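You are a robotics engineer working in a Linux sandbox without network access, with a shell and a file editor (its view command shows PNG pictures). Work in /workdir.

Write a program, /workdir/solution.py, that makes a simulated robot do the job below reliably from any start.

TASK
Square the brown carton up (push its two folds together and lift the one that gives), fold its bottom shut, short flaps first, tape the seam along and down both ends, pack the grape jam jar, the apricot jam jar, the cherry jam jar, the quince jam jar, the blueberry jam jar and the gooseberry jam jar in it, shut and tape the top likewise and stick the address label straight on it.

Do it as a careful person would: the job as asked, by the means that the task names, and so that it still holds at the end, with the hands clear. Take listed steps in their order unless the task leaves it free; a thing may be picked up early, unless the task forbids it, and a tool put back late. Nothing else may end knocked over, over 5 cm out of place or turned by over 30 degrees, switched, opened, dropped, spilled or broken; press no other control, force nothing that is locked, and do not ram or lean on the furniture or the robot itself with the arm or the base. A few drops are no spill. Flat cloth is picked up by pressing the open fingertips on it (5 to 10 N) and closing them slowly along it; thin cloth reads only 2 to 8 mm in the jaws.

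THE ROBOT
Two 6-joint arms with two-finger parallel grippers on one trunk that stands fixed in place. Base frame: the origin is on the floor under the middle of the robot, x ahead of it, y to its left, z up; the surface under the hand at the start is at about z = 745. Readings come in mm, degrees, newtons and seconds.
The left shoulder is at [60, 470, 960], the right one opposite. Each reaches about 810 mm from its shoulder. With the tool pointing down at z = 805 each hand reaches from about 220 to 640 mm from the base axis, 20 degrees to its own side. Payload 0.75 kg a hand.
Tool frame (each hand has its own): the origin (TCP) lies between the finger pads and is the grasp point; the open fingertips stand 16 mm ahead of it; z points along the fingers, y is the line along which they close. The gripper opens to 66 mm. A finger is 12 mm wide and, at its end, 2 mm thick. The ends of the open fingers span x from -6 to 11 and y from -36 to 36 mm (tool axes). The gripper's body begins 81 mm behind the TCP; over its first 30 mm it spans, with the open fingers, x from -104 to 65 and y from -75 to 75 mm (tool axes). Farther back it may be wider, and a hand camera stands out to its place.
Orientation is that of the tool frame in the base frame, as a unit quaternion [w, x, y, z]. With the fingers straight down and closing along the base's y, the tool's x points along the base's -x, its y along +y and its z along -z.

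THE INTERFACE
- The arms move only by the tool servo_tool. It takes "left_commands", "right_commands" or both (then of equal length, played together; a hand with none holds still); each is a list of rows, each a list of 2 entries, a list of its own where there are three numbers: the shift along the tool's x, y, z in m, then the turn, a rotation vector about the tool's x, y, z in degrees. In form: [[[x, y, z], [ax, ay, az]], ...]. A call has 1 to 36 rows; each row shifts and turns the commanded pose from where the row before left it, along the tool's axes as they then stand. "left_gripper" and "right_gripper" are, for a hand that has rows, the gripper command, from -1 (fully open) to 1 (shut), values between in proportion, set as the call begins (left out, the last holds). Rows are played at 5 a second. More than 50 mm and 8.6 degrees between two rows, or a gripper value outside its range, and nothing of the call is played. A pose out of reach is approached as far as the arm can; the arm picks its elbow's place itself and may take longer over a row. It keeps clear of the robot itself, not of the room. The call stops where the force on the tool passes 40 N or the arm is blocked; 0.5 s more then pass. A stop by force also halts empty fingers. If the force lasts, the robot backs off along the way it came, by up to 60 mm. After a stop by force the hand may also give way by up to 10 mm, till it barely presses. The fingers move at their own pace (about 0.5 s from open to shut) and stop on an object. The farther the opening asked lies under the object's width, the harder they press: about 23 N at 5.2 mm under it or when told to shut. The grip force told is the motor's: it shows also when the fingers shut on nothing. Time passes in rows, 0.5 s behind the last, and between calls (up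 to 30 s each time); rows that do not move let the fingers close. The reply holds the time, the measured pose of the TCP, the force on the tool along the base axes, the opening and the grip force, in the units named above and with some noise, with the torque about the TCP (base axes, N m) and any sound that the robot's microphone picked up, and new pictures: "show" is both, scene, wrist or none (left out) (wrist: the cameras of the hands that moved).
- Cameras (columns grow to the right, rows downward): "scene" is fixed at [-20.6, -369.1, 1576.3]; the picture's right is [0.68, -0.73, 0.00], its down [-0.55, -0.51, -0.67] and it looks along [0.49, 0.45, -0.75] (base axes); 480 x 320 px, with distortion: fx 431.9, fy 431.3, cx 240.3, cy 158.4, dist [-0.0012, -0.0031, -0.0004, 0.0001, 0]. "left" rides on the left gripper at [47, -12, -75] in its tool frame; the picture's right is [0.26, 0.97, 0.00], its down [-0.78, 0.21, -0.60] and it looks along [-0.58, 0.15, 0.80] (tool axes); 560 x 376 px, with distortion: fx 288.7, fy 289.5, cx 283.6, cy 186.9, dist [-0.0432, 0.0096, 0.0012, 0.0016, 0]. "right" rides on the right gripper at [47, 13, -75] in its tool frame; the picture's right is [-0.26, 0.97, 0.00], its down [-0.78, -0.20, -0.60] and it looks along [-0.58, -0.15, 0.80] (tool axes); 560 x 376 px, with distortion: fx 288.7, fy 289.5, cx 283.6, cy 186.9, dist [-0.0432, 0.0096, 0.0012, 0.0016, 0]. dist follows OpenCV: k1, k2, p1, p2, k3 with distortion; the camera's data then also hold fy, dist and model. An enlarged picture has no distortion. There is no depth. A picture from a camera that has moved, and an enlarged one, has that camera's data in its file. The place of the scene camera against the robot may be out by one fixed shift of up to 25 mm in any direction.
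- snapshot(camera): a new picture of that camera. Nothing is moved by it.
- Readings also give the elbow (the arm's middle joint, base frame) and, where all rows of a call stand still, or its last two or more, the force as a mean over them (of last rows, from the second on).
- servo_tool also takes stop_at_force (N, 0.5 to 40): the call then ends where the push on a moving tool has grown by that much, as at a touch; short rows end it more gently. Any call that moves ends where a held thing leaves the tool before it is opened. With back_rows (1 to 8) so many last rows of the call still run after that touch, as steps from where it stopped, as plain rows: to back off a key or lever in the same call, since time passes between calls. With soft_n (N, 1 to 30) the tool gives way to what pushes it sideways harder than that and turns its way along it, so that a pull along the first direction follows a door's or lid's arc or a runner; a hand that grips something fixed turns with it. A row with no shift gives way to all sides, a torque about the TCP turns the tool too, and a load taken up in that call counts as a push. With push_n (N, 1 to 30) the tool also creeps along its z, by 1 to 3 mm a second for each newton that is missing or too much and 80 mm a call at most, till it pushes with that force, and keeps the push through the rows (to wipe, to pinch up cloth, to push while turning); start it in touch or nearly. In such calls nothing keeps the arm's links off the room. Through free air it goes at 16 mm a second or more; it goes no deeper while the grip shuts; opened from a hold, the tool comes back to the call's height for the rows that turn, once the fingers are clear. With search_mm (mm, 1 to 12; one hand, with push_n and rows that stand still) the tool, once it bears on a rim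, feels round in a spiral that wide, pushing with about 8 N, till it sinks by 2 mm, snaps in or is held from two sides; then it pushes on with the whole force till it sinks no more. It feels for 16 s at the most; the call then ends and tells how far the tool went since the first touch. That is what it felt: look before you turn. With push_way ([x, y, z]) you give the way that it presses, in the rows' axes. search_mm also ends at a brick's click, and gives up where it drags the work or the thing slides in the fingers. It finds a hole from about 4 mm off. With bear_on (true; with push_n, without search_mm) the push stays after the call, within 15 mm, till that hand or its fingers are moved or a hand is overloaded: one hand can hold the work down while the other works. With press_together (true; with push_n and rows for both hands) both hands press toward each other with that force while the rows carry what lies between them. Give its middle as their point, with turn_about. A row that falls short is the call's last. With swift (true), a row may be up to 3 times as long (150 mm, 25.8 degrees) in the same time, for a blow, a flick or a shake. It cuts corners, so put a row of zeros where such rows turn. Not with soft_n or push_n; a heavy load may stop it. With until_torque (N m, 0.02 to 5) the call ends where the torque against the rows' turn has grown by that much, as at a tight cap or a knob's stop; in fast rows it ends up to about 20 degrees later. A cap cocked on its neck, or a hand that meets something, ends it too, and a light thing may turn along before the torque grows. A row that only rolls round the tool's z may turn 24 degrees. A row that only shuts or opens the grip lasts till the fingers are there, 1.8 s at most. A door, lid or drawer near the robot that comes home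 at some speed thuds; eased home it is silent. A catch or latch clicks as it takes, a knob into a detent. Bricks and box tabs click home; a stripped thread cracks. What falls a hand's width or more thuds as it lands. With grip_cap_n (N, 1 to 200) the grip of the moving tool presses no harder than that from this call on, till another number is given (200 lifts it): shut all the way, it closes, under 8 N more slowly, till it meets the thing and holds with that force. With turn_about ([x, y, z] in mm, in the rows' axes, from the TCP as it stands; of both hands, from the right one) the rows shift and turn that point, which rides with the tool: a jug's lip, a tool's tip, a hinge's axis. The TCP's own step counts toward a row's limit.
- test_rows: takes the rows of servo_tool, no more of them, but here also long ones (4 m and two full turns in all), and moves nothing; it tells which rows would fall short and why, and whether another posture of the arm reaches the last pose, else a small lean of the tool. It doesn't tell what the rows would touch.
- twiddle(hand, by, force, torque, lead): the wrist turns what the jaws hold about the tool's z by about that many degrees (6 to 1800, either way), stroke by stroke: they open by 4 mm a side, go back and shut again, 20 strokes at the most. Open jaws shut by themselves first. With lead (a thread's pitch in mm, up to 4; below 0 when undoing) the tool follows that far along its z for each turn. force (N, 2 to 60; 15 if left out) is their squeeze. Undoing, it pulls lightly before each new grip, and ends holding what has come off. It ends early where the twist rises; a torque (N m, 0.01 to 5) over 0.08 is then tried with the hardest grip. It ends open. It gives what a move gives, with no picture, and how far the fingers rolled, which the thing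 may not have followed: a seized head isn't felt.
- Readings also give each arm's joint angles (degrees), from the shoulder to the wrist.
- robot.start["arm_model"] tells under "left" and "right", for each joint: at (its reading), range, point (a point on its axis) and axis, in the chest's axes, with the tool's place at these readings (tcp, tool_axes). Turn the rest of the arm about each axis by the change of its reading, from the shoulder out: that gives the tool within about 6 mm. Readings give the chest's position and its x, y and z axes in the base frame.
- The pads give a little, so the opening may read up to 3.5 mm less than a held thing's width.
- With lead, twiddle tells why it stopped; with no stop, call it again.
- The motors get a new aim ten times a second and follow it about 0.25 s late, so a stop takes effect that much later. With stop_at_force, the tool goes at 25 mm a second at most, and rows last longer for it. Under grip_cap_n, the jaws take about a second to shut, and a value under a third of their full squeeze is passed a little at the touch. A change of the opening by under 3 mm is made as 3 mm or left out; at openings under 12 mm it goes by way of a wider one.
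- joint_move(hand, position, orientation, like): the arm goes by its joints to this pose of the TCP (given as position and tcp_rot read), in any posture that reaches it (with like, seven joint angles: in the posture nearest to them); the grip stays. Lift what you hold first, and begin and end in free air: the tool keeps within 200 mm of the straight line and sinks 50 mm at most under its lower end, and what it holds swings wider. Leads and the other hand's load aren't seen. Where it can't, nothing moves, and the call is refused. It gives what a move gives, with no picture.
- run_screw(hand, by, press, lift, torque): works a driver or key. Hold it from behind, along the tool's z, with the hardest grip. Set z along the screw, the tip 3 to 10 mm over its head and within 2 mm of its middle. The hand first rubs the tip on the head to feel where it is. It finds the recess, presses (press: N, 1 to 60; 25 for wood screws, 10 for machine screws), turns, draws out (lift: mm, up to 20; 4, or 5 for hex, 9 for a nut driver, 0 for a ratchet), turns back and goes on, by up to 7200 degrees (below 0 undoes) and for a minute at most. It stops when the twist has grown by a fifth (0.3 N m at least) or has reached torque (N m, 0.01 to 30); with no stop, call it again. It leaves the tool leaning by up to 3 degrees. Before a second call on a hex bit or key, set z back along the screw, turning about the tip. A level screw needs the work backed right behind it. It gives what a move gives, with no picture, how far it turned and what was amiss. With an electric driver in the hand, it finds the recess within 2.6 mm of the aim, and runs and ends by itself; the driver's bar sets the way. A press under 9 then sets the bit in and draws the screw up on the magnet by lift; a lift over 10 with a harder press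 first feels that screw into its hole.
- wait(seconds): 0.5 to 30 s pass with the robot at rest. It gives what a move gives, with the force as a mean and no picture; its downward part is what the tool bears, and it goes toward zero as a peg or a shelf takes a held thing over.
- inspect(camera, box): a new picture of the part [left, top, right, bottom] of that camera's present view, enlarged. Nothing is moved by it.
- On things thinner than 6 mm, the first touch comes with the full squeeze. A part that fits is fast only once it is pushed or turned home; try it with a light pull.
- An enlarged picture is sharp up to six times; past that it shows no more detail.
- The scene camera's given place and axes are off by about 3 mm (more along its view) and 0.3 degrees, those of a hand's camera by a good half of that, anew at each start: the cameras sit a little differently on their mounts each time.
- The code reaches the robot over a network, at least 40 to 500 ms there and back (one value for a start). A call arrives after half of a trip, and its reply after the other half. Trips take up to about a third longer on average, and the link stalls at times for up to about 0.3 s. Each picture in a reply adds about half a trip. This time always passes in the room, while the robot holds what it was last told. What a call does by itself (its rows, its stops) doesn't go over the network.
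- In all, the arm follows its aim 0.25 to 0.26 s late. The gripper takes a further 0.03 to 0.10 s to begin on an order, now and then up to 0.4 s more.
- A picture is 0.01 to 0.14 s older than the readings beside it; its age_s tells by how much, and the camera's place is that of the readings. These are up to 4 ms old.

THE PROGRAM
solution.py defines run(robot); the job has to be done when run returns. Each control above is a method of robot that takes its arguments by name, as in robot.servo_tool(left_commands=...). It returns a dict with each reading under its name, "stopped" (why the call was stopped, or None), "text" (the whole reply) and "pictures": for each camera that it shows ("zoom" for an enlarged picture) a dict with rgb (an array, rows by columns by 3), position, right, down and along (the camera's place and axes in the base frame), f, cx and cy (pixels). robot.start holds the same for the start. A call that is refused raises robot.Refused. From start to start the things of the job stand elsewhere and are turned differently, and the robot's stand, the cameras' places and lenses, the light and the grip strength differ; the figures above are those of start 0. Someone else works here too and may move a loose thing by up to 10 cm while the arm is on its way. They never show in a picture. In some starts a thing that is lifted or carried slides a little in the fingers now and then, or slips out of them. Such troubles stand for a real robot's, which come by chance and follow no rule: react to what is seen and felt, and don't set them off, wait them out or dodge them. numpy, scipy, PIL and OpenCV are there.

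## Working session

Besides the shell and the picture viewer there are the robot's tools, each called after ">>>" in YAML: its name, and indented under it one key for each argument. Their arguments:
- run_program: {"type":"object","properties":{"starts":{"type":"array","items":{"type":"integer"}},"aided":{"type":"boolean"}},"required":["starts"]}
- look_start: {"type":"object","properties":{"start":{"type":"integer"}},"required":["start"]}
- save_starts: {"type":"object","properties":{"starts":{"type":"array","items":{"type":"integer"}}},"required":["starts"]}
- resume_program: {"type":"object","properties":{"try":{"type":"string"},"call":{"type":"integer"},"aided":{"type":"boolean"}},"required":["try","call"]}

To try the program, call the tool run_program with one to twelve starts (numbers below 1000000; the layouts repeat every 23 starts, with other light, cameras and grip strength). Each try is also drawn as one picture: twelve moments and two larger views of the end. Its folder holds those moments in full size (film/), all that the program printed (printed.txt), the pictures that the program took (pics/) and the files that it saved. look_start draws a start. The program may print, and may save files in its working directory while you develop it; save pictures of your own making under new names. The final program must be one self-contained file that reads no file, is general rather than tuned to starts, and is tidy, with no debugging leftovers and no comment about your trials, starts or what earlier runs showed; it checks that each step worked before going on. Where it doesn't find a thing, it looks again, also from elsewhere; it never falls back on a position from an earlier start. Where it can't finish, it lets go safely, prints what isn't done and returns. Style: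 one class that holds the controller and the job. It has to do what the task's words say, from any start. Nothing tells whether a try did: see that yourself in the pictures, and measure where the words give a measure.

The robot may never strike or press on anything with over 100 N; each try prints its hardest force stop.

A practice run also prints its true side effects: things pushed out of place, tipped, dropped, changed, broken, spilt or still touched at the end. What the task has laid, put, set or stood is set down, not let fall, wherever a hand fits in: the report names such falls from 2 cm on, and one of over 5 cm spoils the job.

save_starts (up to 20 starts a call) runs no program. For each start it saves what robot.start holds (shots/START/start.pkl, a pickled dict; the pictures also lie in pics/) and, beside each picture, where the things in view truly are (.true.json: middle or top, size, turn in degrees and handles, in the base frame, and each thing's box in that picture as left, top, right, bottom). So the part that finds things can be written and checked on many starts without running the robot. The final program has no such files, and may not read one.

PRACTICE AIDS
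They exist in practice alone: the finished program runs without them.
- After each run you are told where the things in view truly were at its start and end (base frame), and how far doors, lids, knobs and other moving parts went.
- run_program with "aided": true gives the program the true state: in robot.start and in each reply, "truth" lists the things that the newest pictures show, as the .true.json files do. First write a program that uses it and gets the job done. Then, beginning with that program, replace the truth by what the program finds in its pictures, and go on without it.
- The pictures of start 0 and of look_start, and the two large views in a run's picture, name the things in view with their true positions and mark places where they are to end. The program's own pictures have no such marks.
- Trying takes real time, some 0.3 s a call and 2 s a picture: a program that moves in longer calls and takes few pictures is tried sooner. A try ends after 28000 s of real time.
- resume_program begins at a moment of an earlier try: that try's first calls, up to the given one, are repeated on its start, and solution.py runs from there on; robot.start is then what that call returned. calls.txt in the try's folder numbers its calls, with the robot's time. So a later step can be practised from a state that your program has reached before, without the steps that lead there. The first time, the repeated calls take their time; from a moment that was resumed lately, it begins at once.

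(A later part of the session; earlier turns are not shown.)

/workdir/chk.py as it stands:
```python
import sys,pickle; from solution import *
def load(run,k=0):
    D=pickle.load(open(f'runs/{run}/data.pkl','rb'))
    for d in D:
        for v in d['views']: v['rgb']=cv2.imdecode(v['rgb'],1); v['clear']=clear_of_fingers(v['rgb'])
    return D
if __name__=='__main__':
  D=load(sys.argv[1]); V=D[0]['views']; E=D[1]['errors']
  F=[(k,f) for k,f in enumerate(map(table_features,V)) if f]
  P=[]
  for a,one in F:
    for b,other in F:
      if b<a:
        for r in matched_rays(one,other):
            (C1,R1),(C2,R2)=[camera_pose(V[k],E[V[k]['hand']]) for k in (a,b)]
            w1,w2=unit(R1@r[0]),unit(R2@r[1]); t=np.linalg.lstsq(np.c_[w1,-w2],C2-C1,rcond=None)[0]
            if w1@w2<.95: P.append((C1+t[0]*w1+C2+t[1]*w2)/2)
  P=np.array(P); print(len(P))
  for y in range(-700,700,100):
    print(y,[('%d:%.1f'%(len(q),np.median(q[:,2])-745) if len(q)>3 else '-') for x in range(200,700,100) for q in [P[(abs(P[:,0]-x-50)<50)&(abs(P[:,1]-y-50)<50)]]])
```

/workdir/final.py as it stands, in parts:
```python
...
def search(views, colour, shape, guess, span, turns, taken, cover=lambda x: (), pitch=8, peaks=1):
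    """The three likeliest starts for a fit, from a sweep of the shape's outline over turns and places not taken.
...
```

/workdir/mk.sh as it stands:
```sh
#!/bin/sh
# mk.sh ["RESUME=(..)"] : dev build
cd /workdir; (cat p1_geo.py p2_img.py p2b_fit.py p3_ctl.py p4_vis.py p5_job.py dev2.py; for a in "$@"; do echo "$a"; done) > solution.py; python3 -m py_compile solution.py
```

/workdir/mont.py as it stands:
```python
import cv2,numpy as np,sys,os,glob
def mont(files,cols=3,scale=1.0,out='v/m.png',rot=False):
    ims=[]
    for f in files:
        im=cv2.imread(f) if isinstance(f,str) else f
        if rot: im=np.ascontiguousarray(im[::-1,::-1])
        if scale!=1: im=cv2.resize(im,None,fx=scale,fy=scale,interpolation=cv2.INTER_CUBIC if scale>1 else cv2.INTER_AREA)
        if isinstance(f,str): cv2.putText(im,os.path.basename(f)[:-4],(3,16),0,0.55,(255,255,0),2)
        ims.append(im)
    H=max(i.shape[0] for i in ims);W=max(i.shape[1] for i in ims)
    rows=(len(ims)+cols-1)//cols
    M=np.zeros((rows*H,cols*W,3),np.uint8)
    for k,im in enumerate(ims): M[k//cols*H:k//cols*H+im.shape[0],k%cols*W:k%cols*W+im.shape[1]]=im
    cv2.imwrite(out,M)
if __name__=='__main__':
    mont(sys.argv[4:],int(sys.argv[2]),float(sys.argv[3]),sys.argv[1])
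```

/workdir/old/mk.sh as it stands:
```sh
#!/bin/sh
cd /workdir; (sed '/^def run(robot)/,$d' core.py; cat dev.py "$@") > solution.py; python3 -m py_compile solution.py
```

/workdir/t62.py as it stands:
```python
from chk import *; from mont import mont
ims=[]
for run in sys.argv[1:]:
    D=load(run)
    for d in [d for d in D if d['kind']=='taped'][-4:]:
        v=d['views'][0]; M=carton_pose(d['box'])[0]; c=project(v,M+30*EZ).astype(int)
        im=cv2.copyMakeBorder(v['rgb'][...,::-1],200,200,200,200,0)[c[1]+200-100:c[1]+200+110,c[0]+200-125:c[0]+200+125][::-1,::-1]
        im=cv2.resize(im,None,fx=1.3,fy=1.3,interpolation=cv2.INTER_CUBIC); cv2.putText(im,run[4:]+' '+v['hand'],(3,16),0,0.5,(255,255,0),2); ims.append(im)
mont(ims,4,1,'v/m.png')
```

```bash
cd /workdir && awk '{print substr($(NF>5?5:4),1)}' /dev/null; python3 - <<'EOF'
import re,collections
c=collections.Counter()
for l in open('/tmp/gap.txt'):
    s=re.search(r'[#RL.]{55}',l).group(); c[s[44:]]+=1
    if '.' in s[44:52] or 'BEHIND' in l: print(l.strip())
print(c.most_common())
EOF
grep -c BEHIND runs/1[2-5]*/log.txt | grep -v ":0"; grep -n -B3 -A40 "run_tape" runs/140_start278/log.txt | sed -n 1,50p | cut -c1-150; grep -n "def bear\b" -A28 p3_ctl.py
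```

```text
126_start200  bottom 295 ##RRRRRRRRRRRRRRR#######............................L#R []
136_start269  bottom 313 ..............RRRRRRRRRRRRRRRRRRRRR....RRR............R []
140_start280  bottom 342 ##RRRRR............................................LLL# []
140_start285  bottom 333 .......LLL..L..............................R.RRR....... []
[('###########', 52), ('##########R', 27), ('#########RR', 9), ('########RRR', 2), ('########L##', 1), ('........L#R', 1), ('..........R', 1), ('.......LLL#', 1), ('.RRR.......', 1)]
303-  seat [46.9 -6.2 36.1] 0.33 
304-SWERVE (-13, -2) 4
305-.309 p tape_end:2181 |l [307 26 931] e[0.2 -1 -0.2] F[1 1 16] w66
306:.310 p run_tape:2087 |r [417 -46 1067] e[-0.8 0.8 -0.2] F[2 4 -4] w22
307:.311 p run_tape:2088 |r [424 -39 1066] e[-1.9 0.1 -2.6] F[-1 -1 -5] w22
308-.312 p bear:1140 |r [421 -36 1068] e[-4.7 3.6 -0.7] F[4 -6 -6] w22 HEARD rip
309-.313 p bear:1145 |r [416 -33 1067] e[-5.4 3.9 -0.9] F[5 0 -6] w22
310-.314 p bear:1145 |r [413 -30 1068] e[-3.5 3.2 -0.1] F[7 2 -2] w22
311:.315 p run_tape:2090 |r [411 -31 1090] e[-5.2 2.2 -3.7] F[6 0 -4] w22 HEARD rip
312:.316 p run_tape:2099 |r [385 -25 1118] e[-2.4 2.5 -0.1] F[4 8 -2] w22 HEARD rip
313:.317 p run_tape:2101 |r [373 -18 1115] e[0.2 0 0.7] F[3 4 -1] w22
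314-.318 p bear:1140 |r [373 -18 1110] e[-0.1 -0.7 -4.5] F[0 -1 3] w22 HEARD rip
315-.319 p bear:1145 |r [373 -17 1109] e[0 0.8 -0.5] F[5 9 5] w22 HEARD rip
316:.320 p run_tape:2108 |r [342 3 1109] e[3.3 -3.5 -0.8] F[-1 -3 2] w22 HEARD rip, rip
317-.321 p hold_aside:2137 |l [316 95 992] e[-1.1 1.1 1.1] F[0 1 0] w66
318-.322 s hold_aside:2139 |l [366 94 1069] e[-3.4 0.1 3.1] F[-9 7 -4] w66
319-.323 s hold_aside:2139 |l [352 65 989] e[2.1 0.3 8.8] F[2 -1 3] w66
320-.324 p hold_aside:2140 |l [350 67 932] e[0.9 2 1.6] F[0 1 1] w66
321-.325 p hold_aside:2141 |l [350 67 931] e[0.5 1.8 2 ] F[3 -1 18] w66
322:.326 p run_tape:2110 |r [171 128 1085] e[3 -1.9 -1.8] F[1 -7 1] w22 HEARD rip, rip, rip
323:.327 p run_tape:2111 |r [134 147 1067] e[-12.3 1.7 -11.7] F[0 -5 -5] w22
324:.328 p run_tape:2112 |r [118 167 1039] e[-1.1 1.5 -10.7] F[-1 10 -6] w22
325:.329 p run_tape:2113 |r [119 164 1033] e[-0.5 -1.8 2.1] F[3 -16 -6] w22
326-.330 p bear:1140 |r [128 164 1028] e[9.1 -1.8 -3 ] F[-4 13 -4] w22 HEARD rip
327-.331 p bear:1145 |r [129 161 1030] e[4.6 -1.6 -0.6] F[0 -12 -7] w22
328-.332 p bear:1140 |r [128 161 1027] e[3.9 -0.8 -3.7] F[-7 23 -3] w22
329-.333 p bear:1145 |r [136 158 1030] e[9.7 -2.1 -1 ] F[-4 5 -5] w22
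330-.334 p bear:1145 |r [141 153 1032] e[7.7 -2.3 1.2] F[-1 -14 -8] w23 HEARD rip
331-.335 p bear:1145 |r [146 150 1030] e[7.3 -2.1 -1.1] F[-2 -8 -7] w23
332-  give 18
333:.336 p run_tape:2119 |r [147 149 1023] e[7.8 -3.4 0.4] F[-1 -11 -7] w23 HEARD rip
334-.337 p bear:1140 |r [147 149 1024] e[8 -3.4 0.7] F[-2 -6 -6] w23
335-  give 18
336:.338 p run_tape:2119 |r [147 149 1015] e[8.5 -2.6 1.6] F[-4 8 -4] w23
337-.339 p bear:1140 |r [147 149 1015] e[8.7 -2.5 1.6] F[-3 7 -2] w23
338-  give 18
339:.340 p run_tape:2119 |r [148 150 1008] e[9 -2.4 2.8] F[-5 13 -3] w23 HEARD snap
340:.341 p run_tape:2121 |r [184 122 1040] e[9.8 -3 1.1] F[-3 5 -5] w23
341:.342 p run_tape:2125 |r [155 135 1041] e[-1.8 -1.6 -1.9] F[-1 3 -5] w23
342:.343 p run_tape:2126 |r [159 132 1119] e[-0.7 -1.7 0 ] F[0 -11 -10] w23
343-heard ripripripripriprip, riprip, rip, ripripripripsnap
344:.344 p run_tape:2128 |l [352 65 990] e[2.7 0 0.8] F[6 -4 0] w66
345:.345 p run_tape:2129 |r [413 -46 1149] e[-0.1 0.1 1.4] F[0 0 -6] w23
346-  seat [46.9 -7.  31.7] 0.28 
347-.347 p glide:1155 |r [366 -490 857] e[-0.8 -1 0.7] F[7 2 -12] w23
348-.348 p glide:1155 |r [357 -489 853] e[-1.4 -0.4 0.8] F[-1 1 -1] w23
349-  seat [46.9 -9.1 30.5] 0.39 
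350-.350 p put_gun:2062 |r [356 -492 788] e[-2.9 -3.1 -1.6] F[-1 -1 -9] w23
351-.351 p put_gun:2063 |r [360 -490 769] e[1.8 -1.3 3.9] F[-1 0 -1] w22
352-.352 p put_gun:2067 |r [360 -491 767] e[1.6 -2.4 2.6] F[-1 -2 4] w22
151:    def bear(self, hand, force, spot=TIP, most=12.0):
152-        """Press with the force, and tell how far from the aim the surface was met; the aim goes there."""
153-        way, total = unit(force), 0.0
154-        self.move(hand, push=force, about=spot)
155-        for _ in range(3):
156-            further = np.clip(total + self.lag(hand, spot) @ way, -most, most) - total
157-            if abs(further) < 1.5:
158-                break
159-            self.shift(hand, further * way, step=3)
160-            total += further
161-        return total * way
162-
163-    def glide(self, hand, q):
164-        """Take a load gently to these joint angles, if the wrist needn't go straight on the way."""
165-        start = self.q[hand]
166-        if not self.load[hand][0] or min(start[4] * np.sign(q[4]), abs(q[4])) < 12:
167-            return False
168-        shares = (1 - cos(np.linspace(0, 180, 4 + int((abs(q - start) * LEVERS).max() / 13)))) / 2
169-        self.play({hand: [fk(self.arm[hand], start + share * (q - start)) for share in shares[1:]]})
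170-        return True
171-
172-    def swing(self, hand, q):
173-        """Go straight to these joint angles, by the joints, unless the tool would stray so far that the robot wouldn't."""
174-        before = self.q[hand]
175-        way = np.array([fk(self.arm[hand], between)[0] for between in np.linspace(before, q, 13)])
176-        stray = np.linalg.norm(way - np.linspace(way[0], way[-1], 13), axis=1).max()
177-        if stray > 170 or way[:, 2].min() < way[::12, 2].min() - 40:
178-            return False
179-        self.q[hand], self.slack[hand], self.push[hand] = q, np.zeros(6), np.r_[0, 0, 0, TIP]
```

```bash
cd /workdir && python3 - <<'EOF'
import glob
for s,n in ((312,347),(321,369),(309,347),(316,347),(311,369)):
    L=[l.split() for l in open(f'runs/154_start{s}/calls.txt')]
    # picture numbers run ahead of call numbers
    k=[i for i,l in enumerate(L)]
    seq=[(int(l[0]),float(l[1]),l[3]) for l in L]
    i0=n-75
    print(s,' '.join(f"{c}{t[1].upper() if t!='servo_tool' else ''}:{b-seq[i-1][1]:.1f}" for i,(c,b,t) in enumerate(seq) if i0<=c<=n-22))
EOF
python3 tapes.py 154 312 321
```

```text
312 272:5.6 273:2.9 274:4.0 275:4.1 276:1.7 277:1.7 278:1.7 279:1.9 280:1.7 281:1.9 282:1.7 283:1.9 284:3.5 285:1.9 286:4.1 287:1.9 288:4.7 289N:0.2 290:8.3 291:5.3 292N:0.2 293:2.5 294:2.7 295:1.9 296:1.9 297:2.7 298O:1.6 299O:3.3 300:1.9 301N:0.2 302N:0.3 303O:3.6 304N:0.1 305O:2.8 306O:2.1 307N:0.2 308O:2.2 309O:2.4 310O:2.6 311O:2.5 312N:0.2 313N:0.3 314:2.6 315:2.3 316:2.9 317:2.5 318:2.3 319O:2.0 320O:2.6 321O:2.5 322N:0.2 323N:0.3 324O:3.9 325O:1.6
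321 294:2.8 295:3.8 296:3.8 297:1.6 298:1.6 299:1.6 300:1.6 301:1.8 302:1.6 303:1.8 304:3.4 305:1.8 306:4.0 307:1.8 308:4.6 309N:0.1 310:8.3 311:2.4 312N:0.2 313:2.4 314:2.6 315:1.8 316:1.8 317:2.6 318O:1.4 319O:2.0 320O:2.3 321:1.7 322N:0.1 323N:0.1 324O:3.4 325N:0.1 326O:2.6 327O:1.9 328N:0.1 329O:2.1 330O:2.1 331O:3.6 332N:0.2 333N:0.1 334:2.4 335:2.0 336:2.9 337:2.4 338:2.2 339O:1.9 340O:3.6 341N:0.1 342N:0.2 343O:3.6 344O:1.5 345N:0.1 346N:0.1 347:2.3
309 272:3.8 273:1.7 274:1.6 275:1.7 276:1.7 277:1.6 278:2.1 279:1.6 280:1.9 281:3.6 282:1.9 283:4.0 284:1.9 285:4.6 286N:0.1 287:8.4 288:2.2 289N:0.2 290:2.4 291:2.7 292:1.9 293:2.2 294:2.3 295O:1.5 296O:2.1 297O:2.1 298O:2.0 299:2.3 300N:0.1 301N:0.2 302O:3.5 303N:0.1 304O:2.7 305O:2.1 306N:0.1 307O:2.1 308O:2.4 309O:2.5 310O:2.5 311N:0.2 312N:0.2 313:2.5 314:2.1 315:2.9 316:2.5 317:2.3 318O:1.9 319O:2.5 320O:2.6 321N:0.1 322N:0.2 323O:3.8 324O:1.6 325N:0.1
316 272:3.8 273:3.8 274:1.6 275:1.6 276:1.7 277:1.7 278:1.7 279:1.8 280:1.6 281:1.8 282:3.4 283:1.8 284:4.2 285:1.8 286:4.6 287N:0.1 288:8.2 289N:0.1 290:2.4 291:2.6 292:1.8 293:1.9 294:2.6 295O:1.5 296O:3.0 297:1.6 298N:0.1 299N:0.2 300O:3.4 301N:0.1 302O:2.6 303O:1.9 304N:0.1 305O:2.0 306O:2.3 307O:2.5 308O:2.5 309N:0.1 310N:0.1 311:2.5 312:2.0 313:2.8 314:2.5 315:2.3 316O:1.9 317O:2.5 318O:2.4 319N:0.1 320N:0.2 321O:3.7 322O:1.5 323N:0.1 324N:0.1 325:2.3
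311 294:1.8 295:1.9 296:1.7 297:1.9 298:1.8 299:1.9 300:3.5 301:1.9 302:4.2 303:1.9 304:4.7 305N:0.3 306:8.5 307:3.7 308N:0.2 309:2.5 310:2.8 311:1.9 312:1.9 313:2.7 314O:1.7 315O:2.5 316O:2.3 317O:2.3 318:2.7 319N:0.3 320N:0.3 321O:3.6 322N:0.1 323O:2.9 324O:2.0 325N:0.2 326O:2.1 327O:2.3 328O:3.8 329N:0.2 330N:0.3 331:2.6 332:2.4 333:2.1 334:2.5 335:2.5 336O:2.0 337O:3.7 338N:0.3 339N:0.3 340O:3.8 341O:1.6 342N:0.2 343N:0.3 344:2.5 345:2.3 346:2.3 347:3.3
runs/154_start312 [[(347, 350)], [(710, 713)]]
runs/154_start321 [[(369, 372)], [(718, 721)]]
```

View /workdir/v/m.png

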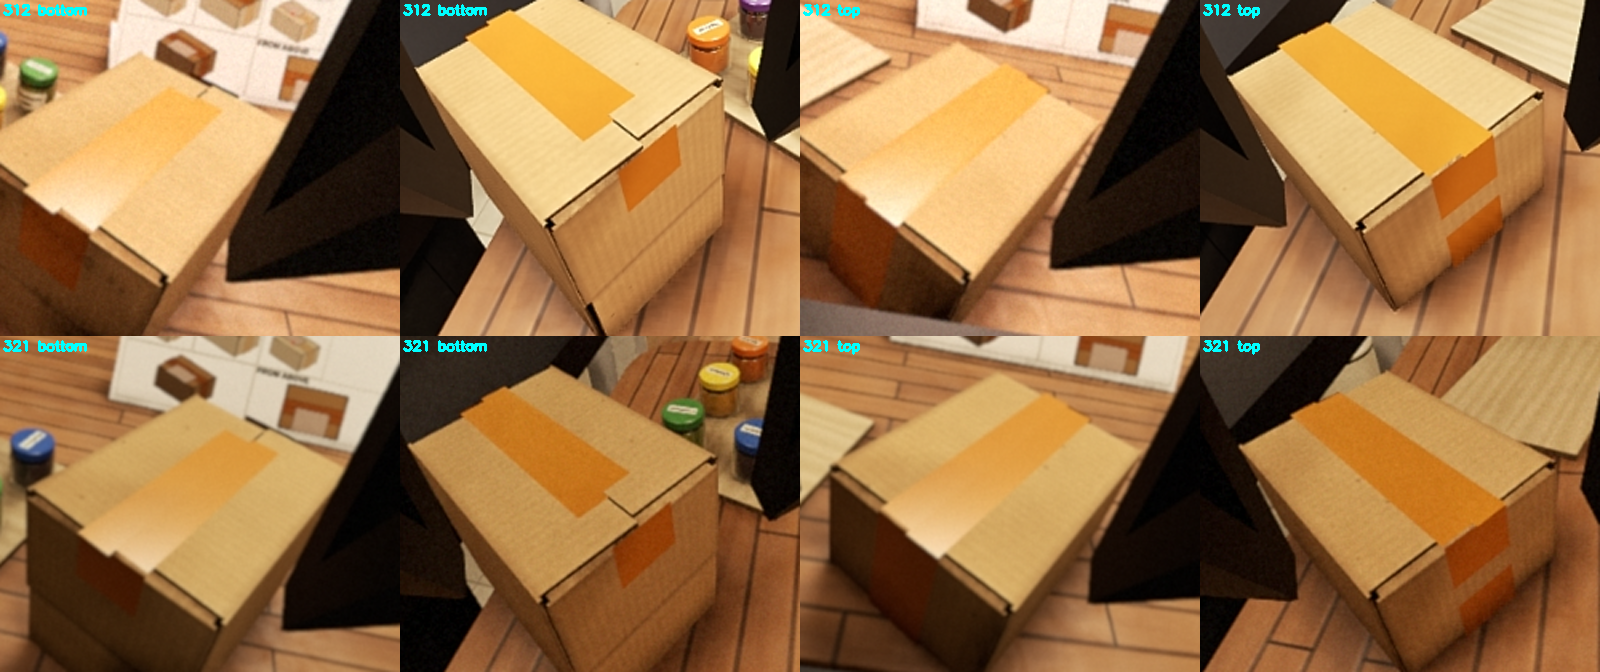

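```bash
cd /workdir && python3 - <<'EOF'
import glob,re
for f in sorted(glob.glob('runs/1[2-5][0-9]_*/log.txt')):
    L=open(f).read().split('\n')
    idx=[i for i,l in enumerate(L) if l.startswith('.   roller')]
    if not idx: continue
    groups=[]; 
    for i in idx:
        if not groups or any('SWERVE' in l for l in L[groups[-1][-1]:i]): groups.append([])
        groups[-1].append(i)
    for g in groups:
        print(f.split('/')[1],' '.join(re.sub(r'\s+',',',re.search(r'\[\s*(.*?)\s*\]',L[i]).group(1).replace('.','')) for i in g[1:7]))
EOF
./mk.sh "MAXTROUBLE=5" "UNTIL=3"
```

```text
120_start52 120,-1,-36 116,-2,-9 102,2,19 93,-0,16 55,-3,12 -92,-6,12
120_start52 116,-4,-35 116,-3,-7 108,-0,20 93,-3,16 57,-5,11 -92,-7,11
120_start56 118,3,-37 114,4,-8 97,6,15 87,8,16 52,1,12 -101,1,11
120_start56 117,-4,-37 115,-2,-7 102,2,16 87,3,14 55,-2,12 -95,-3,12
120_start57 115,0,-41 115,-0,-14 107,3,13 89,4,12 56,-2,12 -95,-2,10
120_start57 117,-4,-38 115,-2,-11 103,3,17 89,3,14 56,-3,12 -96,-4,11
120_start58 115,3,-40 116,3,-12 101,5,12 91,6,12 57,1,12 -92,-0,11
120_start58 118,-4,-37 116,-3,-9 104,4,18 93,1,14 54,-3,12 -94,-3,11
120_start60 116,-1,-38 115,1,-10 101,3,16 86,3,15 52,1,12 -96,-1,11
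120_start60 117,-1,-37 115,1,-9 101,1,14 92,5,14 56,-1,12 -96,-0,10
120_start62 116,2,-36 116,5,-9 102,4,17 92,3,14 53,-1,12 -96,1,11
120_start62 118,4,-38 116,1,-13 104,2,14 89,1,12 54,-0,11 -92,-1,11
122_start70 118,-2,-35 114,2,-6 101,2,18 87,3,15 50,-1,12 -102,1,10
122_start70 116,-2,-33 113,2,2 98,-2,21 86,-1,19 49,-5,12 -115,-10,-3
122_start70 117,-2,-36 117,-2,-7 101,2,19 85,4,15 50,-2,12 -115,-7,1
122_start70 117,-3,-38 114,-2,-9 96,0,16 85,1,14 49,-3,12 -115,-10,-0
122_start71 116,-1,-37 116,1,-9 103,3,17 90,4,18 54,0,12 -96,-0,11
122_start71 117,-3,-34 115,-2,-8 102,-3,18 90,-2,16 52,-4,11 -96,-5,11
122_start71 117,-2,-35 115,-1,-8 104,2,18 91,2,16 55,-4,12 -93,-4,11
122_start77 119,1,-40 117,6,-12 105,9,14 92,10,14 57,3,12 -90,-0,12
122_start77 117,-0,-41 117,12,-13 106,18,14 92,18,12 55,12,12 -92,3,12
122_start77 118,-0,-38 116,1,-11 102,4,14 86,5,13 52,-2,12 -98,-1,10
122_start77 119,3,-38 117,1,-12 101,8,14 87,9,13 53,-0,12 -98,-1,11
122_start77 119,2,-35 116,-2,-10 101,5,13 84,6,13 51,-0,12 -98,1,12
122_start80 117,-1,-35 115,-2,-5 98,-2,18 84,0,14 50,-4,12 -100,-2,11
122_start80 118,-4,-40 116,-2,-14 98,3,13 85,4,12 51,-4,12 -117,-8,-2
122_start80 117,-4,-39 116,-5,-10 102,5,17 132,5,-39 117,5,-38 117,2,-6
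122_start80 118,-5,-36 113,-4,-8 96,2,16 85,2,14 51,-2,12 -98,-2,11
122_start82 118,-3,-37 116,0,-10 107,-2,17 95,-0,15 61,-0,12 -90,-1,11
122_start82 119,1,-35 117,3,-7 103,4,20 89,5,16 53,3,12 -93,2,11
122_start84 115,-1,-40 113,1,-10 105,2,18 95,1,15 57,-1,12 -96,-1,11
122_start84 116,-3,-40 116,-2,-12 105,4,16 93,4,13 54,1,12 -93,-0,12
122_start86 119,4,-37 114,3,-11 105,6,18 92,3,14 56,2,12 -93,-2,11
122_start86 121,2,-39 116,4,-10 109,5,14 93,6,13 58,-1,11 -93,-4,11
122_start87 117,-6,-37 116,-5,-8 107,-4,20 92,-4,17 55,-2,12 -91,-1,11
122_start87 118,-3,-33 115,-4,-6 101,-3,18 90,-2,16 54,-3,11 -94,1,10
122_start89 114,3,-38 114,2,-11 103,6,17 90,5,14 55,-0,12 -93,-1,12
122_start89 114,1,-36 117,0,-8 102,3,17 90,3,13 54,-3,12 -94,1,11
122_start89 116,-1,-36 116,-1,-8 102,4,18 88,1,12 53,-2,12 -93,-2,11
122_start89 117,-1,-37 118,1,-7 104,-1,18 93,1,14 59,-3,12 -92,-2,10
122_start90 117,2,-36 114,2,-8 101,5,19 91,2,15 55,1,12 -95,3,12
122_start90 117,-5,-38 115,0,-7 104,2,19 92,3,16 56,-2,12 -92,-3,11
122_start90 117,1,-36 116,2,-6 105,3,19 93,2,16 56,1,12 -94,-1,11
122_start90 119,0,-35 116,1,-6 105,0,19 91,3,17 56,-0,12 -95,-0,11
122_start91 117,-2,-39 115,4,-11 101,6,14 90,7,12 53,-1,12 -98,-1,11
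122_start91 117,1,-38 116,1,-11 104,7,16 89,6,13 55,-0,12 -93,1,11
123_start80 117,0,-40 118,-5,-25 116,-4,-7 110,8,12 96,9,13 70,2,11
123_start80 117,-5,-35 116,-6,-18 110,-4,4 105,-1,15 95,1,13 58,-3,12
123_start80 117,-1,-35 117,-4,-15 109,-2,7 106,-1,16 93,-1,12 58,-2,12
124_start80 117,-6,-33 116,-2,-9 101,5,17 86,5,13 52,0,12 -110,-9,4
```

>>> run_program:
  starts: [312,321]
  aided: true

```text
start 312: the program ran to its end; ended at 1168 s after 647 calls; force stops 0; side effects: none; picture: runs/158_start312/film.png
truly, at the start (base frame, mm): brown carton middle [383.0, -93.0, 747.0], turned -7.0 degrees; grape jam jar middle [432.0, 310.0, 783.0], turned -115.0 degrees; brown carton inside top [378.0, -135.0, 818.0], turned -7.0 degrees; apricot jam jar middle [383.0, 234.0, 783.0], turned -137.0 degrees; cherry jam jar middle [506.0, 262.0, 783.0], turned -103.0 degrees; quince jam jar middle [457.0, 186.0, 783.0], turned -128.0 degrees; blueberry jam jar middle [580.0, 214.0, 783.0], turned -123.0 degrees; gooseberry jam jar middle [531.0, 139.0, 783.0], turned -111.0 degrees; address label middle [535.0, -354.0, 820.0], turned -97.0 degrees; brown carton left wall middle [353.0, -90.0, 753.0], turned to 2.0 degrees (shut 90.0, open 0.0); brown carton left bottom flap middle [344.0, -169.0, 753.0], turned to 0.0 degrees (shut 90.0, open 0.0); jam jar board middle [482.0, 224.0, 750.0], turned -123.0 degrees; brown carton front bottom flap middle [373.0, -176.0, 747.0], turned to 0.0 degrees (shut 90.0, open 0.0); brown carton left top flap middle [362.0, -10.0, 753.0], turned to 0.0 degrees (shut 90.0, open 0.0); brown carton front top flap middle [392.0, -10.0, 747.0], turned to 0.0 degrees (shut 90.0, open 0.0); brown carton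 back wall middle [522.0, -109.0, 756.0], turned to 178.0 degrees (shut 90.0, open 0.0)
truly, at the end (base frame, mm): brown carton middle [290.0, -45.0, 864.0], turned -36.0 degrees; grape jam jar middle [432.0, 310.0, 783.0], turned -115.0 degrees; brown carton inside top [332.0, 12.0, 906.0], turned -36.0 degrees; apricot jam jar middle [383.0, 234.0, 783.0], turned -137.0 degrees; cherry jam jar middle [506.0, 262.0, 783.0], turned -103.0 degrees; quince jam jar middle [457.0, 186.0, 783.0], turned -128.0 degrees; blueberry jam jar middle [580.0, 214.0, 783.0], turned -123.0 degrees; gooseberry jam jar middle [531.0, 139.0, 783.0], turned -111.0 degrees; address label middle [535.0, -354.0, 820.0], turned -97.0 degrees; brown carton left bottom flap middle [278.0, 53.0, 908.0], turned to 90.0 degrees (shut 90.0, open 0.0); brown carton back bottom flap middle [352.0, 43.0, 912.0], turned to 90.3 degrees (shut 90.0, open 0.0); brown carton left wall middle [249.0, 73.0, 864.0], turned to 90.7 degrees (shut 90.0, open 0.0); brown carton front bottom flap middle [311.0, -17.0, 912.0], turned to 90.2 degrees (shut 90.0, open 0.0); brown carton back wall middle [373.0, 72.0, 864.0], turned to 89.3 degrees (shut 90.0, open 0.0); brown carton right bottom flap middle [385.0, -26.0, 908.0], turned to 90.0 degrees (shut 90.0, open 0.0); brown carton right wall middle [414.0, -47.0, 864.0], turned to 90.7 degrees (shut 90.0, open 0.0)
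truly, parts that move: brown carton left wall turns from 90 (shut) to 0 (open) degrees: 2 at the start, 2 to 135 on the way, 90.7 at the end; brown carton left bottom flap turns from 90 (shut) to 0 (open) degrees: 0 at the start, 0 to 99.2 on the way, 90 at the end; brown carton front bottom flap turns from 90 (shut) to 0 (open) degrees: 0 at the start, -6.3 to 90.3 on the way, 90.2 at the end; brown carton left top flap turns from 90 (shut) to 0 (open) degrees: 0 at the start, -1.6 to 0 on the way, -1.1 at the end; brown carton front top flap turns from 90 (shut) to 0 (open) degrees: 0 at the start, -0.4 to 1.5 on the way, 0.3 at the end; brown carton back wall turns from 90 (shut) to 0 (open) degrees: 178 at the start, 45 to 178 on the way, 89.3 at the end; brown carton back bottom flap turns from 90 (shut) to 0 (open) degrees: 0 at the start, -12.3 to 90.3 on the way, 90.3 at the end; brown carton back top flap turns from 90 (shut) to 0 (open) degrees: 0 at the start, -0.8 to 0.7 on the way, 0.4 at the end
EXC turning it over KeyError('until')

start 321: the program ran to its end; ended at 850 s after 505 calls; force stops 0; side effects: none; picture: runs/158_start321/film.png
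truly, at the start (base frame, mm): brown carton middle [378.0, -95.0, 747.0], turned 1.0 degrees; grape jam jar middle [504.0, 345.0, 783.0], turned 170.0 degrees; brown carton inside top [379.0, -137.0, 818.0], turned 1.0 degrees; apricot jam jar middle [418.0, 372.0, 783.0], turned 148.0 degrees; cherry jam jar middle [477.0, 261.0, 783.0], turned -178.0 degrees; quince jam jar middle [391.0, 289.0, 783.0], turned 157.0 degrees; blueberry jam jar middle [449.0, 177.0, 783.0], turned 162.0 degrees; gooseberry jam jar middle [364.0, 205.0, 783.0], turned 174.0 degrees; address label middle [525.0, -324.0, 820.0], turned -77.0 degrees; jam jar board middle [434.0, 275.0, 750.0], turned 162.0 degrees; brown carton left top flap middle [347.0, -16.0, 753.0], turned to 0.0 degrees (shut 90.0, open 0.0); brown carton left wall middle [348.0, -96.0, 753.0], turned to 2.0 degrees (shut 90.0, open 0.0); brown carton front top flap middle [377.0, -11.0, 747.0], turned to 0.0 degrees (shut 90.0, open 0.0); brown carton left bottom flap middle [350.0, -176.0, 753.0], turned to 0.0 degrees (shut 90.0, open 0.0); brown carton front bottom flap middle [380.0, -179.0, 747.0], turned to 0.0 degrees (shut 90.0, open 0.0); brown carton back top flap middle [516.0, -8.0, 756.0], turned to 0.0 degrees (shut 90.0, open 0.0)
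truly, at the end (base frame, mm): brown carton middle [287.0, -46.0, 864.0], turned -33.0 degrees; grape jam jar middle [504.0, 345.0, 783.0], turned 170.0 degrees; brown carton inside top [326.0, 14.0, 906.0], turned -33.0 degrees; apricot jam jar middle [418.0, 372.0, 783.0], turned 148.0 degrees; cherry jam jar middle [477.0, 261.0, 783.0], turned -178.0 degrees; quince jam jar middle [391.0, 289.0, 783.0], turned 157.0 degrees; blueberry jam jar middle [449.0, 177.0, 783.0], turned 162.0 degrees; gooseberry jam jar middle [364.0, 205.0, 783.0], turned 174.0 degrees; address label middle [525.0, -324.0, 820.0], turned -77.0 degrees; brown carton left bottom flap middle [268.0, 53.0, 908.0], turned to 89.9 degrees (shut 90.0, open 0.0); brown carton back bottom flap middle [340.0, 48.0, 912.0], turned to 90.3 degrees (shut 90.0, open 0.0); brown carton back wall middle [359.0, 78.0, 864.0], turned to 87.4 degrees (shut 90.0, open 0.0); brown carton left wall middle [237.0, 71.0, 864.0], turned to 92.6 degrees (shut 90.0, open 0.0); brown carton front bottom flap middle [306.0, -16.0, 912.0], turned to 90.2 degrees (shut 90.0, open 0.0); brown carton right bottom flap middle [378.0, -21.0, 908.0], turned to 89.9 degrees (shut 90.0, open 0.0); brown carton right wall middle [409.0, -39.0, 864.0], turned to 92.6 degrees (shut 90.0, open 0.0)
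truly, parts that move: brown carton left top flap turns from 90 (shut) to 0 (open) degrees: 0 at the start, -1 to 0.4 on the way, -0.9 at the end; brown carton left wall turns from 90 (shut) to 0 (open) degrees: 2 at the start, 2 to 135 on the way, 92.6 at the end; brown carton front top flap turns from 90 (shut) to 0 (open) degrees: 0 at the start, 0 to 1.3 on the way, 1.3 at the end; brown carton left bottom flap turns from 90 (shut) to 0 (open) degrees: 0 at the start, -0.8 to 97.8 on the way, 89.9 at the end; brown carton front bottom flap turns from 90 (shut) to 0 (open) degrees: 0 at the start, -5.3 to 90.3 on the way, 90.2 at the end; brown carton back top flap turns from 90 (shut) to 0 (open) degrees: 0 at the start, 0 to 0.4 on the way, 0.2 at the end; brown carton back wall turns from 90 (shut) to 0 (open) degrees: 178 at the start, 45 to 178 on the way, 87.4 at the end; brown carton right top flap turns from 90 (shut) to 0 (open) degrees: -0 at the start, -0 to 0.9 on the way, 0.8 at the end
EXC turning it over KeyError('until')
```

```bash
cd /workdir && for s in 312 321; do echo "#### $s"; sed -n '/^== 2/,$p' runs/158_start$s/log.txt | grep -E "roller|seat|SWERVE|tape |RIP|SNAP|BEHIND|TROUBLE|give|heard|MARK" | cut -c1-140 | sed 's/  */ /g'; done; python3 t62.py 158_start312 158_start321
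```

```text
#### 312
MARK 2 call 184 t332 cpu46 mb250
MARK shut1 call 281 t512 cpu58 mb251
SWERVE (-13, -5) 0
 SEE find tape gun 309 -553 -5 0.84/50 err 7 -1 1
.see take_gun tape gun 309 -553 -5 0.76/58 err 7 -1 1
 seat [46.6 -7.2 35.5] 0.47 true [ 54. -3. -10.] 36.0
SWERVE (-13, -5) 0
 seat [47. -7.1 36. ] 0.44 true [51. 6. -8.] 35.9
SWERVE (-13, -5) 0
. roller [131. 6. -34.] vs model [-8. 2. 1.] box [-6. -2. 0.]
. roller [117. -2. -37.] vs model [-9. -1. 0.] box [-6. -2. 0.]
. roller [116. 19. -13.] vs model [12. 18. -1.] box [-6. -2. 0.]
. roller [108. 26. 18.] vs model [ 8. 21. 2.] box [ 4. -2. 0.]
. roller [98. 21. 13.] vs model [ 9. 20. 1.] box [ 4. -2. 0.]
. roller [63. 19. 12.] vs model [16. 19. 3.] box [ 4. -2. 0.]
. roller [-88. 14. 11.] vs model [11. 15. 8.] box [ 5. -2. 0.]
. roller [-117. 14. 5.] vs model [10. 17. 8.] box [ 5. -2. 0.]
. roller [-122. 18. 2.] vs model [ 8. 16. 12.] box [ 5. -2. 0.]
. roller [-116. 18. -6.] vs model [ 7. 16. 10.] box [ 5. -2. 0.]
 give 0
. roller [-116. 10. -19.] vs model [2. 8. 4.] box [ 3. -2. 0.]
 give 0
. roller [-118. 10. -32.] vs model [0. 8. 2.] box [ 3. -2. 0.]
 give 0
. roller [-119. 9. -39.] vs model [-1. 7. 2.] box [ 3. -2. 0.]
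. roller [-120. 9. -41.] vs model [1. 7. 1.] box [ 3. -2. 0.]
. roller [-127. 9. -39.] vs model [ 2. 8. -0.] box [ 3. -2. 0.]
. roller [-142. 9. 26.] vs model [ 2. 7. -1.] box [ 3. -2. 0.]
heard ripsnapripriprip, snap
. roller [137. 10. 49.] vs model [ 4. 8. -1.] box [ 5. -1. 0.]
 seat [ 47. -10.8 39.3] 0.39 true [ 47. 12. -10.] 39.8
 seat [47.3 -8.1 41.9] 0.45 true [52. 1. -9.] 42.2
 tape 0.043478260869565216 [np.float64(1.0), np.float64(0.6)]
MARK shut1 call 419 t758 cpu70 mb251
SWERVE (-15, -5) 4
 SEE find tape gun 314 -558 -1 0.84/50 err 8 -4 1
.see take_gun tape gun 314 -559 -1 0.76/58 err 7 -2 -0
 seat [46.4 -6.3 36.1] 0.45 true [56. -3. -9.] 36.0
SWERVE (-15, -5) 4
 seat [46.8 -5.2 37. ] 0.43 true [51. 7. -6.] 36.9
SWERVE (-15, -5) 4
. roller [128. -0. -35.] vs model [-9. -2. -0.] box [-6. -1. 0.]
. roller [118. -3. -36.] vs model [-7. -3. 0.] box [-6. -1. 0.]
. roller [117. 10. -13.] vs model [11. 9. -1.] box [-6. -1. 0.]
. roller [106. 16. 16.] vs model [ 7. 13. 0.] box [ 6. -1. 0.]
. roller [91. 14. 13.] vs model [ 6. 13. -1.] box [ 6. -1. 0.]
. roller [56. 14. 12.] vs model [ 5. 13. -0.] box [ 6. -1. 0.]
. roller [-94. 13. 12.] vs model [ 4. 11. 3.] box [ 6. -1. 0.]
. roller [-122. 7. 2.] vs model [ 4. 11. 4.] box [ 6. -1. 0.]
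. roller [-129. 12. -1.] vs model [ 3. 11. 4.] box [ 6. -1. 0.]
. roller [-119. 10. -12.] vs model [ 3. 10. 5.] box [ 6. -1. 0.]
 give 0
. roller [-117. 9. -24.] vs model [-0. 7. 2.] box [ 3. -1. 0.]
 give 2
. roller [-117. 8. -29.] vs model [0. 7. 2.] box [ 3. -1. 0.]
 give 2
. roller [-117. 8. -37.] vs model [-1. 6. 2.] box [ 3. -1. 0.]
. roller [-120. 9. -42.] vs model [0. 7. 0.] box [ 3. -1. 0.]
. roller [-129. 9. -39.] vs model [ 0. 8. -1.] box [ 3. -1. 0.]
. roller [-145. 8. 27.] vs model [-0. 6. -1.] box [ 3. -1. 0.]
heard ripripsnapripripriprip, snap
. roller [137. 7. 48.] vs model [ 0. 9. -2.] box [0. 1. 0.]
 seat [47.2 -8.1 41.2] 0.45 true [48. 11. -8.] 41.4
 seat [47.2 -8.3 41.3] 0.49 true [50. 1. -9.] 40.8
 tape 0.043478260869565216 [np.float64(1.0), np.float64(1.0)]
MARK shut1 call 553 t994 cpu80 mb252
SWERVE (-15, 0) 6
 SEE find tape gun 321 -561 3 0.85/50 err 8 -2 2
 SEE take_gun tape gun 320 -561 3 0.75/62 err 7 -1 0
 seat [46.2 -6.5 35.8] 0.36 true [53. -3. -9.] 35.6
SWERVE (-15, 0) 6
 seat [46.2 -4.8 37.4] 0.36 true [49. 7. -5.] 37.7
SWERVE (-15, 0) 6
. roller [127. -0. -36.] vs model [-9. -0. -2.] box [-8. -1. 0.]
. roller [117. -2. -38.] vs model [-6. -2. -2.] box [-8. -1. 0.]
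. roller [117. 4. -15.] vs model [ 6. 4. -2.] box [-8. -1. 0.]
. roller [100. 5. 14.] vs model [-3. 3. -2.] box [ 1. -1. 0.]
. roller [91. 7. 12.] vs model [-1. 4. -3.] box [ 1. -1. 0.]
. roller [53. 1. 12.] vs model [-1. 1. -2.] box [ 1. -2. -2.]
. roller [-96. -2. 11.] vs model [-2. -1. -1.] box [ 1. -2. -2.]
. roller [-126. -8. 0.] vs model [-3. -2. -2.] box [ 1. -2. -2.]
. roller [-129. 1. 2.] vs model [-3. -1. -1.] box [ 1. -2. -2.]
. roller [-122. 0. -14.] vs model [-4. -1. -1.] box [ 1. -2. -2.]
 give 0
. roller [-115. -3. -27.] vs model [-5. -5. -3.] box [-4. -2. -2.]
 give 2
. roller [-115. -4. -36.] vs model [-4. -5. -3.] box [-4. -1. -2.]
 give 2
. roller [-116. -6. -43.] vs model [-5. -7. -3.] box [-4. -1. -2.]
. roller [-120. -5. -41.] vs model [-7. -6. -4.] box [-4. -1. -2.]
. roller [-128. -7. -40.] vs model [-7. -7. -4.] box [-4. -1. -2.]
. roller [-143. -4. 27.] vs model [-7. -5. -4.] box [-4. -1. -2.]
heard ripripripripriprip, rip, ripripripripsnap
. roller [135. -5. 49.] vs model [-5. -5. -3.] box [-5. 1. -2.]
 seat [46.6 -5.5 38. ] 0.23 true [46. 9. -6.] 36.4
 seat [46.5 -5. 37. ] 0.33 true [47. -2. -7.] 37.3
 tape 1.0 [np.float64(1.0), np.float64(1.0)]
MARK 3 call 647 t1168 cpu84 mb252
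#### 321
MARK 2 call 207 t345 cpu49 mb247
MARK shut1 call 304 t513 cpu62 mb248
SWERVE (-13, -4) 3
.see find tape gun 318 -511 -16 0.85/50 err 2 -1 1
.see take_gun tape gun 317 -511 -16 0.76/58 err 1 -1 1
 seat [46.8 -7.5 37.4] 0.48 true [49. 1. -8.] 36.2
SWERVE (-13, -4) 3
 seat [46.5 -8.2 36.5] 0.34 true [47. 0. -7.] 36.1
SWERVE (-13, -4) 3
. roller [130. -1. -35.] vs model [-1. -0. -0.] box [-2. 0. 0.]
. roller [118. 1. -35.] vs model [-0. -1. -0.] box [-2. 0. 0.]
. roller [117. 10. -14.] vs model [14. 11. -2.] box [-2. 0. 0.]
. roller [106. 17. 16.] vs model [11. 15. 0.] box [10. 0. 0.]
. roller [94. 16. 12.] vs model [10. 16. -1.] box [10. 0. 0.]
. roller [57. 14. 12.] vs model [10. 14. -0.] box [10. 0. 0.]
. roller [-94. 12. 12.] vs model [11. 14. 4.] box [10. -0. 0.]
. roller [-124. 7. 2.] vs model [ 8. 13. 4.] box [10. -0. 0.]
. roller [-126. 11. 6.] vs model [10. 12. 6.] box [10. -0. 0.]
. roller [-116. 13. -9.] vs model [ 9. 13. 7.] box [10. -0. 0.]
 give 0
. roller [-116. 11. -15.] vs model [ 8. 12. 5.] box [10. -0. 0.]
 give 2
. roller [-117. 11. -27.] vs model [ 7. 10. 4.] box [10. -0. 0.]
 give 2
. roller [-118. 11. -36.] vs model [ 7. 10. 4.] box [10. -0. 0.]
. roller [-119. 9. -37.] vs model [9. 8. 2.] box [10. -0. 0.]
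. roller [-129. 8. -36.] vs model [ 7. 10. 1.] box [10. -0. 0.]
. roller [-141. 10. 30.] vs model [ 8. 10. 1.] box [10. -0. 0.]
heard ripripsnap, ripripripsnap
. roller [137. 5. 48.] vs model [ 7. 8. -1.] box [8. 3. 0.]
 seat [47. -9. 41.5] 0.38 true [46. 3. -9.] 39.6
 seat [46.8 -8.4 41. ] 0.59 true [45. 3. -9.] 40.0
 tape 0.043478260869565216 [np.float64(1.0), np.float64(1.0)]
MARK shut1 call 416 t700 cpu69 mb249
SWERVE (-13, -3) 0
.see find tape gun 321 -516 -13 0.85/50 err 2 -2 0
.see take_gun tape gun 321 -517 -13 0.75/54 err 2 -1 0
 seat [46.7 -6.6 37.8] 0.49 true [50. 0. -7.] 37.4
SWERVE (-13, -3) 0
 seat [46.5 -7. 37.4] 0.34 true [49. -0. -7.] 36.9
SWERVE (-13, -3) 0
. roller [129. -1. -32.] vs model [-1. -0. 2.] box [-2. 2. 0.]
. roller [118. -3. -33.] vs model [-0. -1. 3.] box [-2. 2. 0.]
. roller [117. 8. -12.] vs model [10. 10. 0.] box [-2. 2. 0.]
. roller [105. 10. 19.] vs model [7. 9. 2.] box [5. 2. 0.]
. roller [93. 6. 12.] vs model [ 6. 10. 1.] box [5. 2. 0.]
. roller [56. 8. 12.] vs model [ 6. 11. 2.] box [5. 2. 0.]
. roller [-92. 5. 12.] vs model [ 7. 10. 5.] box [5. 2. 0.]
. roller [-120. -1. 5.] vs model [6. 8. 5.] box [5. 2. 0.]
. roller [-126. 8. 4.] vs model [ 6. 10. 6.] box [5. 2. 0.]
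. roller [-117. 7. -12.] vs model [5. 9. 5.] box [5. 2. 0.]
 give 0
. roller [-117. 5. -19.] vs model [4. 7. 4.] box [5. 2. 0.]
 give 0
. roller [-117. 4. -27.] vs model [4. 7. 4.] box [5. 2. 0.]
 give 0
. roller [-117. 4. -39.] vs model [4. 7. 5.] box [5. 2. 0.]
. roller [-121. 7. -38.] vs model [4. 9. 2.] box [5. 2. 0.]
. roller [-126. 5. -36.] vs model [4. 7. 2.] box [5. 2. 0.]
. roller [-141. 4. 30.] vs model [4. 8. 2.] box [5. 2. 0.]
heard ripripripriprip, rip, rip, ripripripsnap
. roller [137. 3. 52.] vs model [6. 7. 1.] box [3. 4. 0.]
 seat [47. -7.8 42.5] 0.35 true [47. 3. -8.] 40.2
 seat [46.9 -7.8 41.6] 0.59 true [48. 3. -9.] 40.2
 tape 1.0 [np.float64(1.0), np.float64(1.0)]
MARK 3 call 505 t850 cpu73 mb249
```

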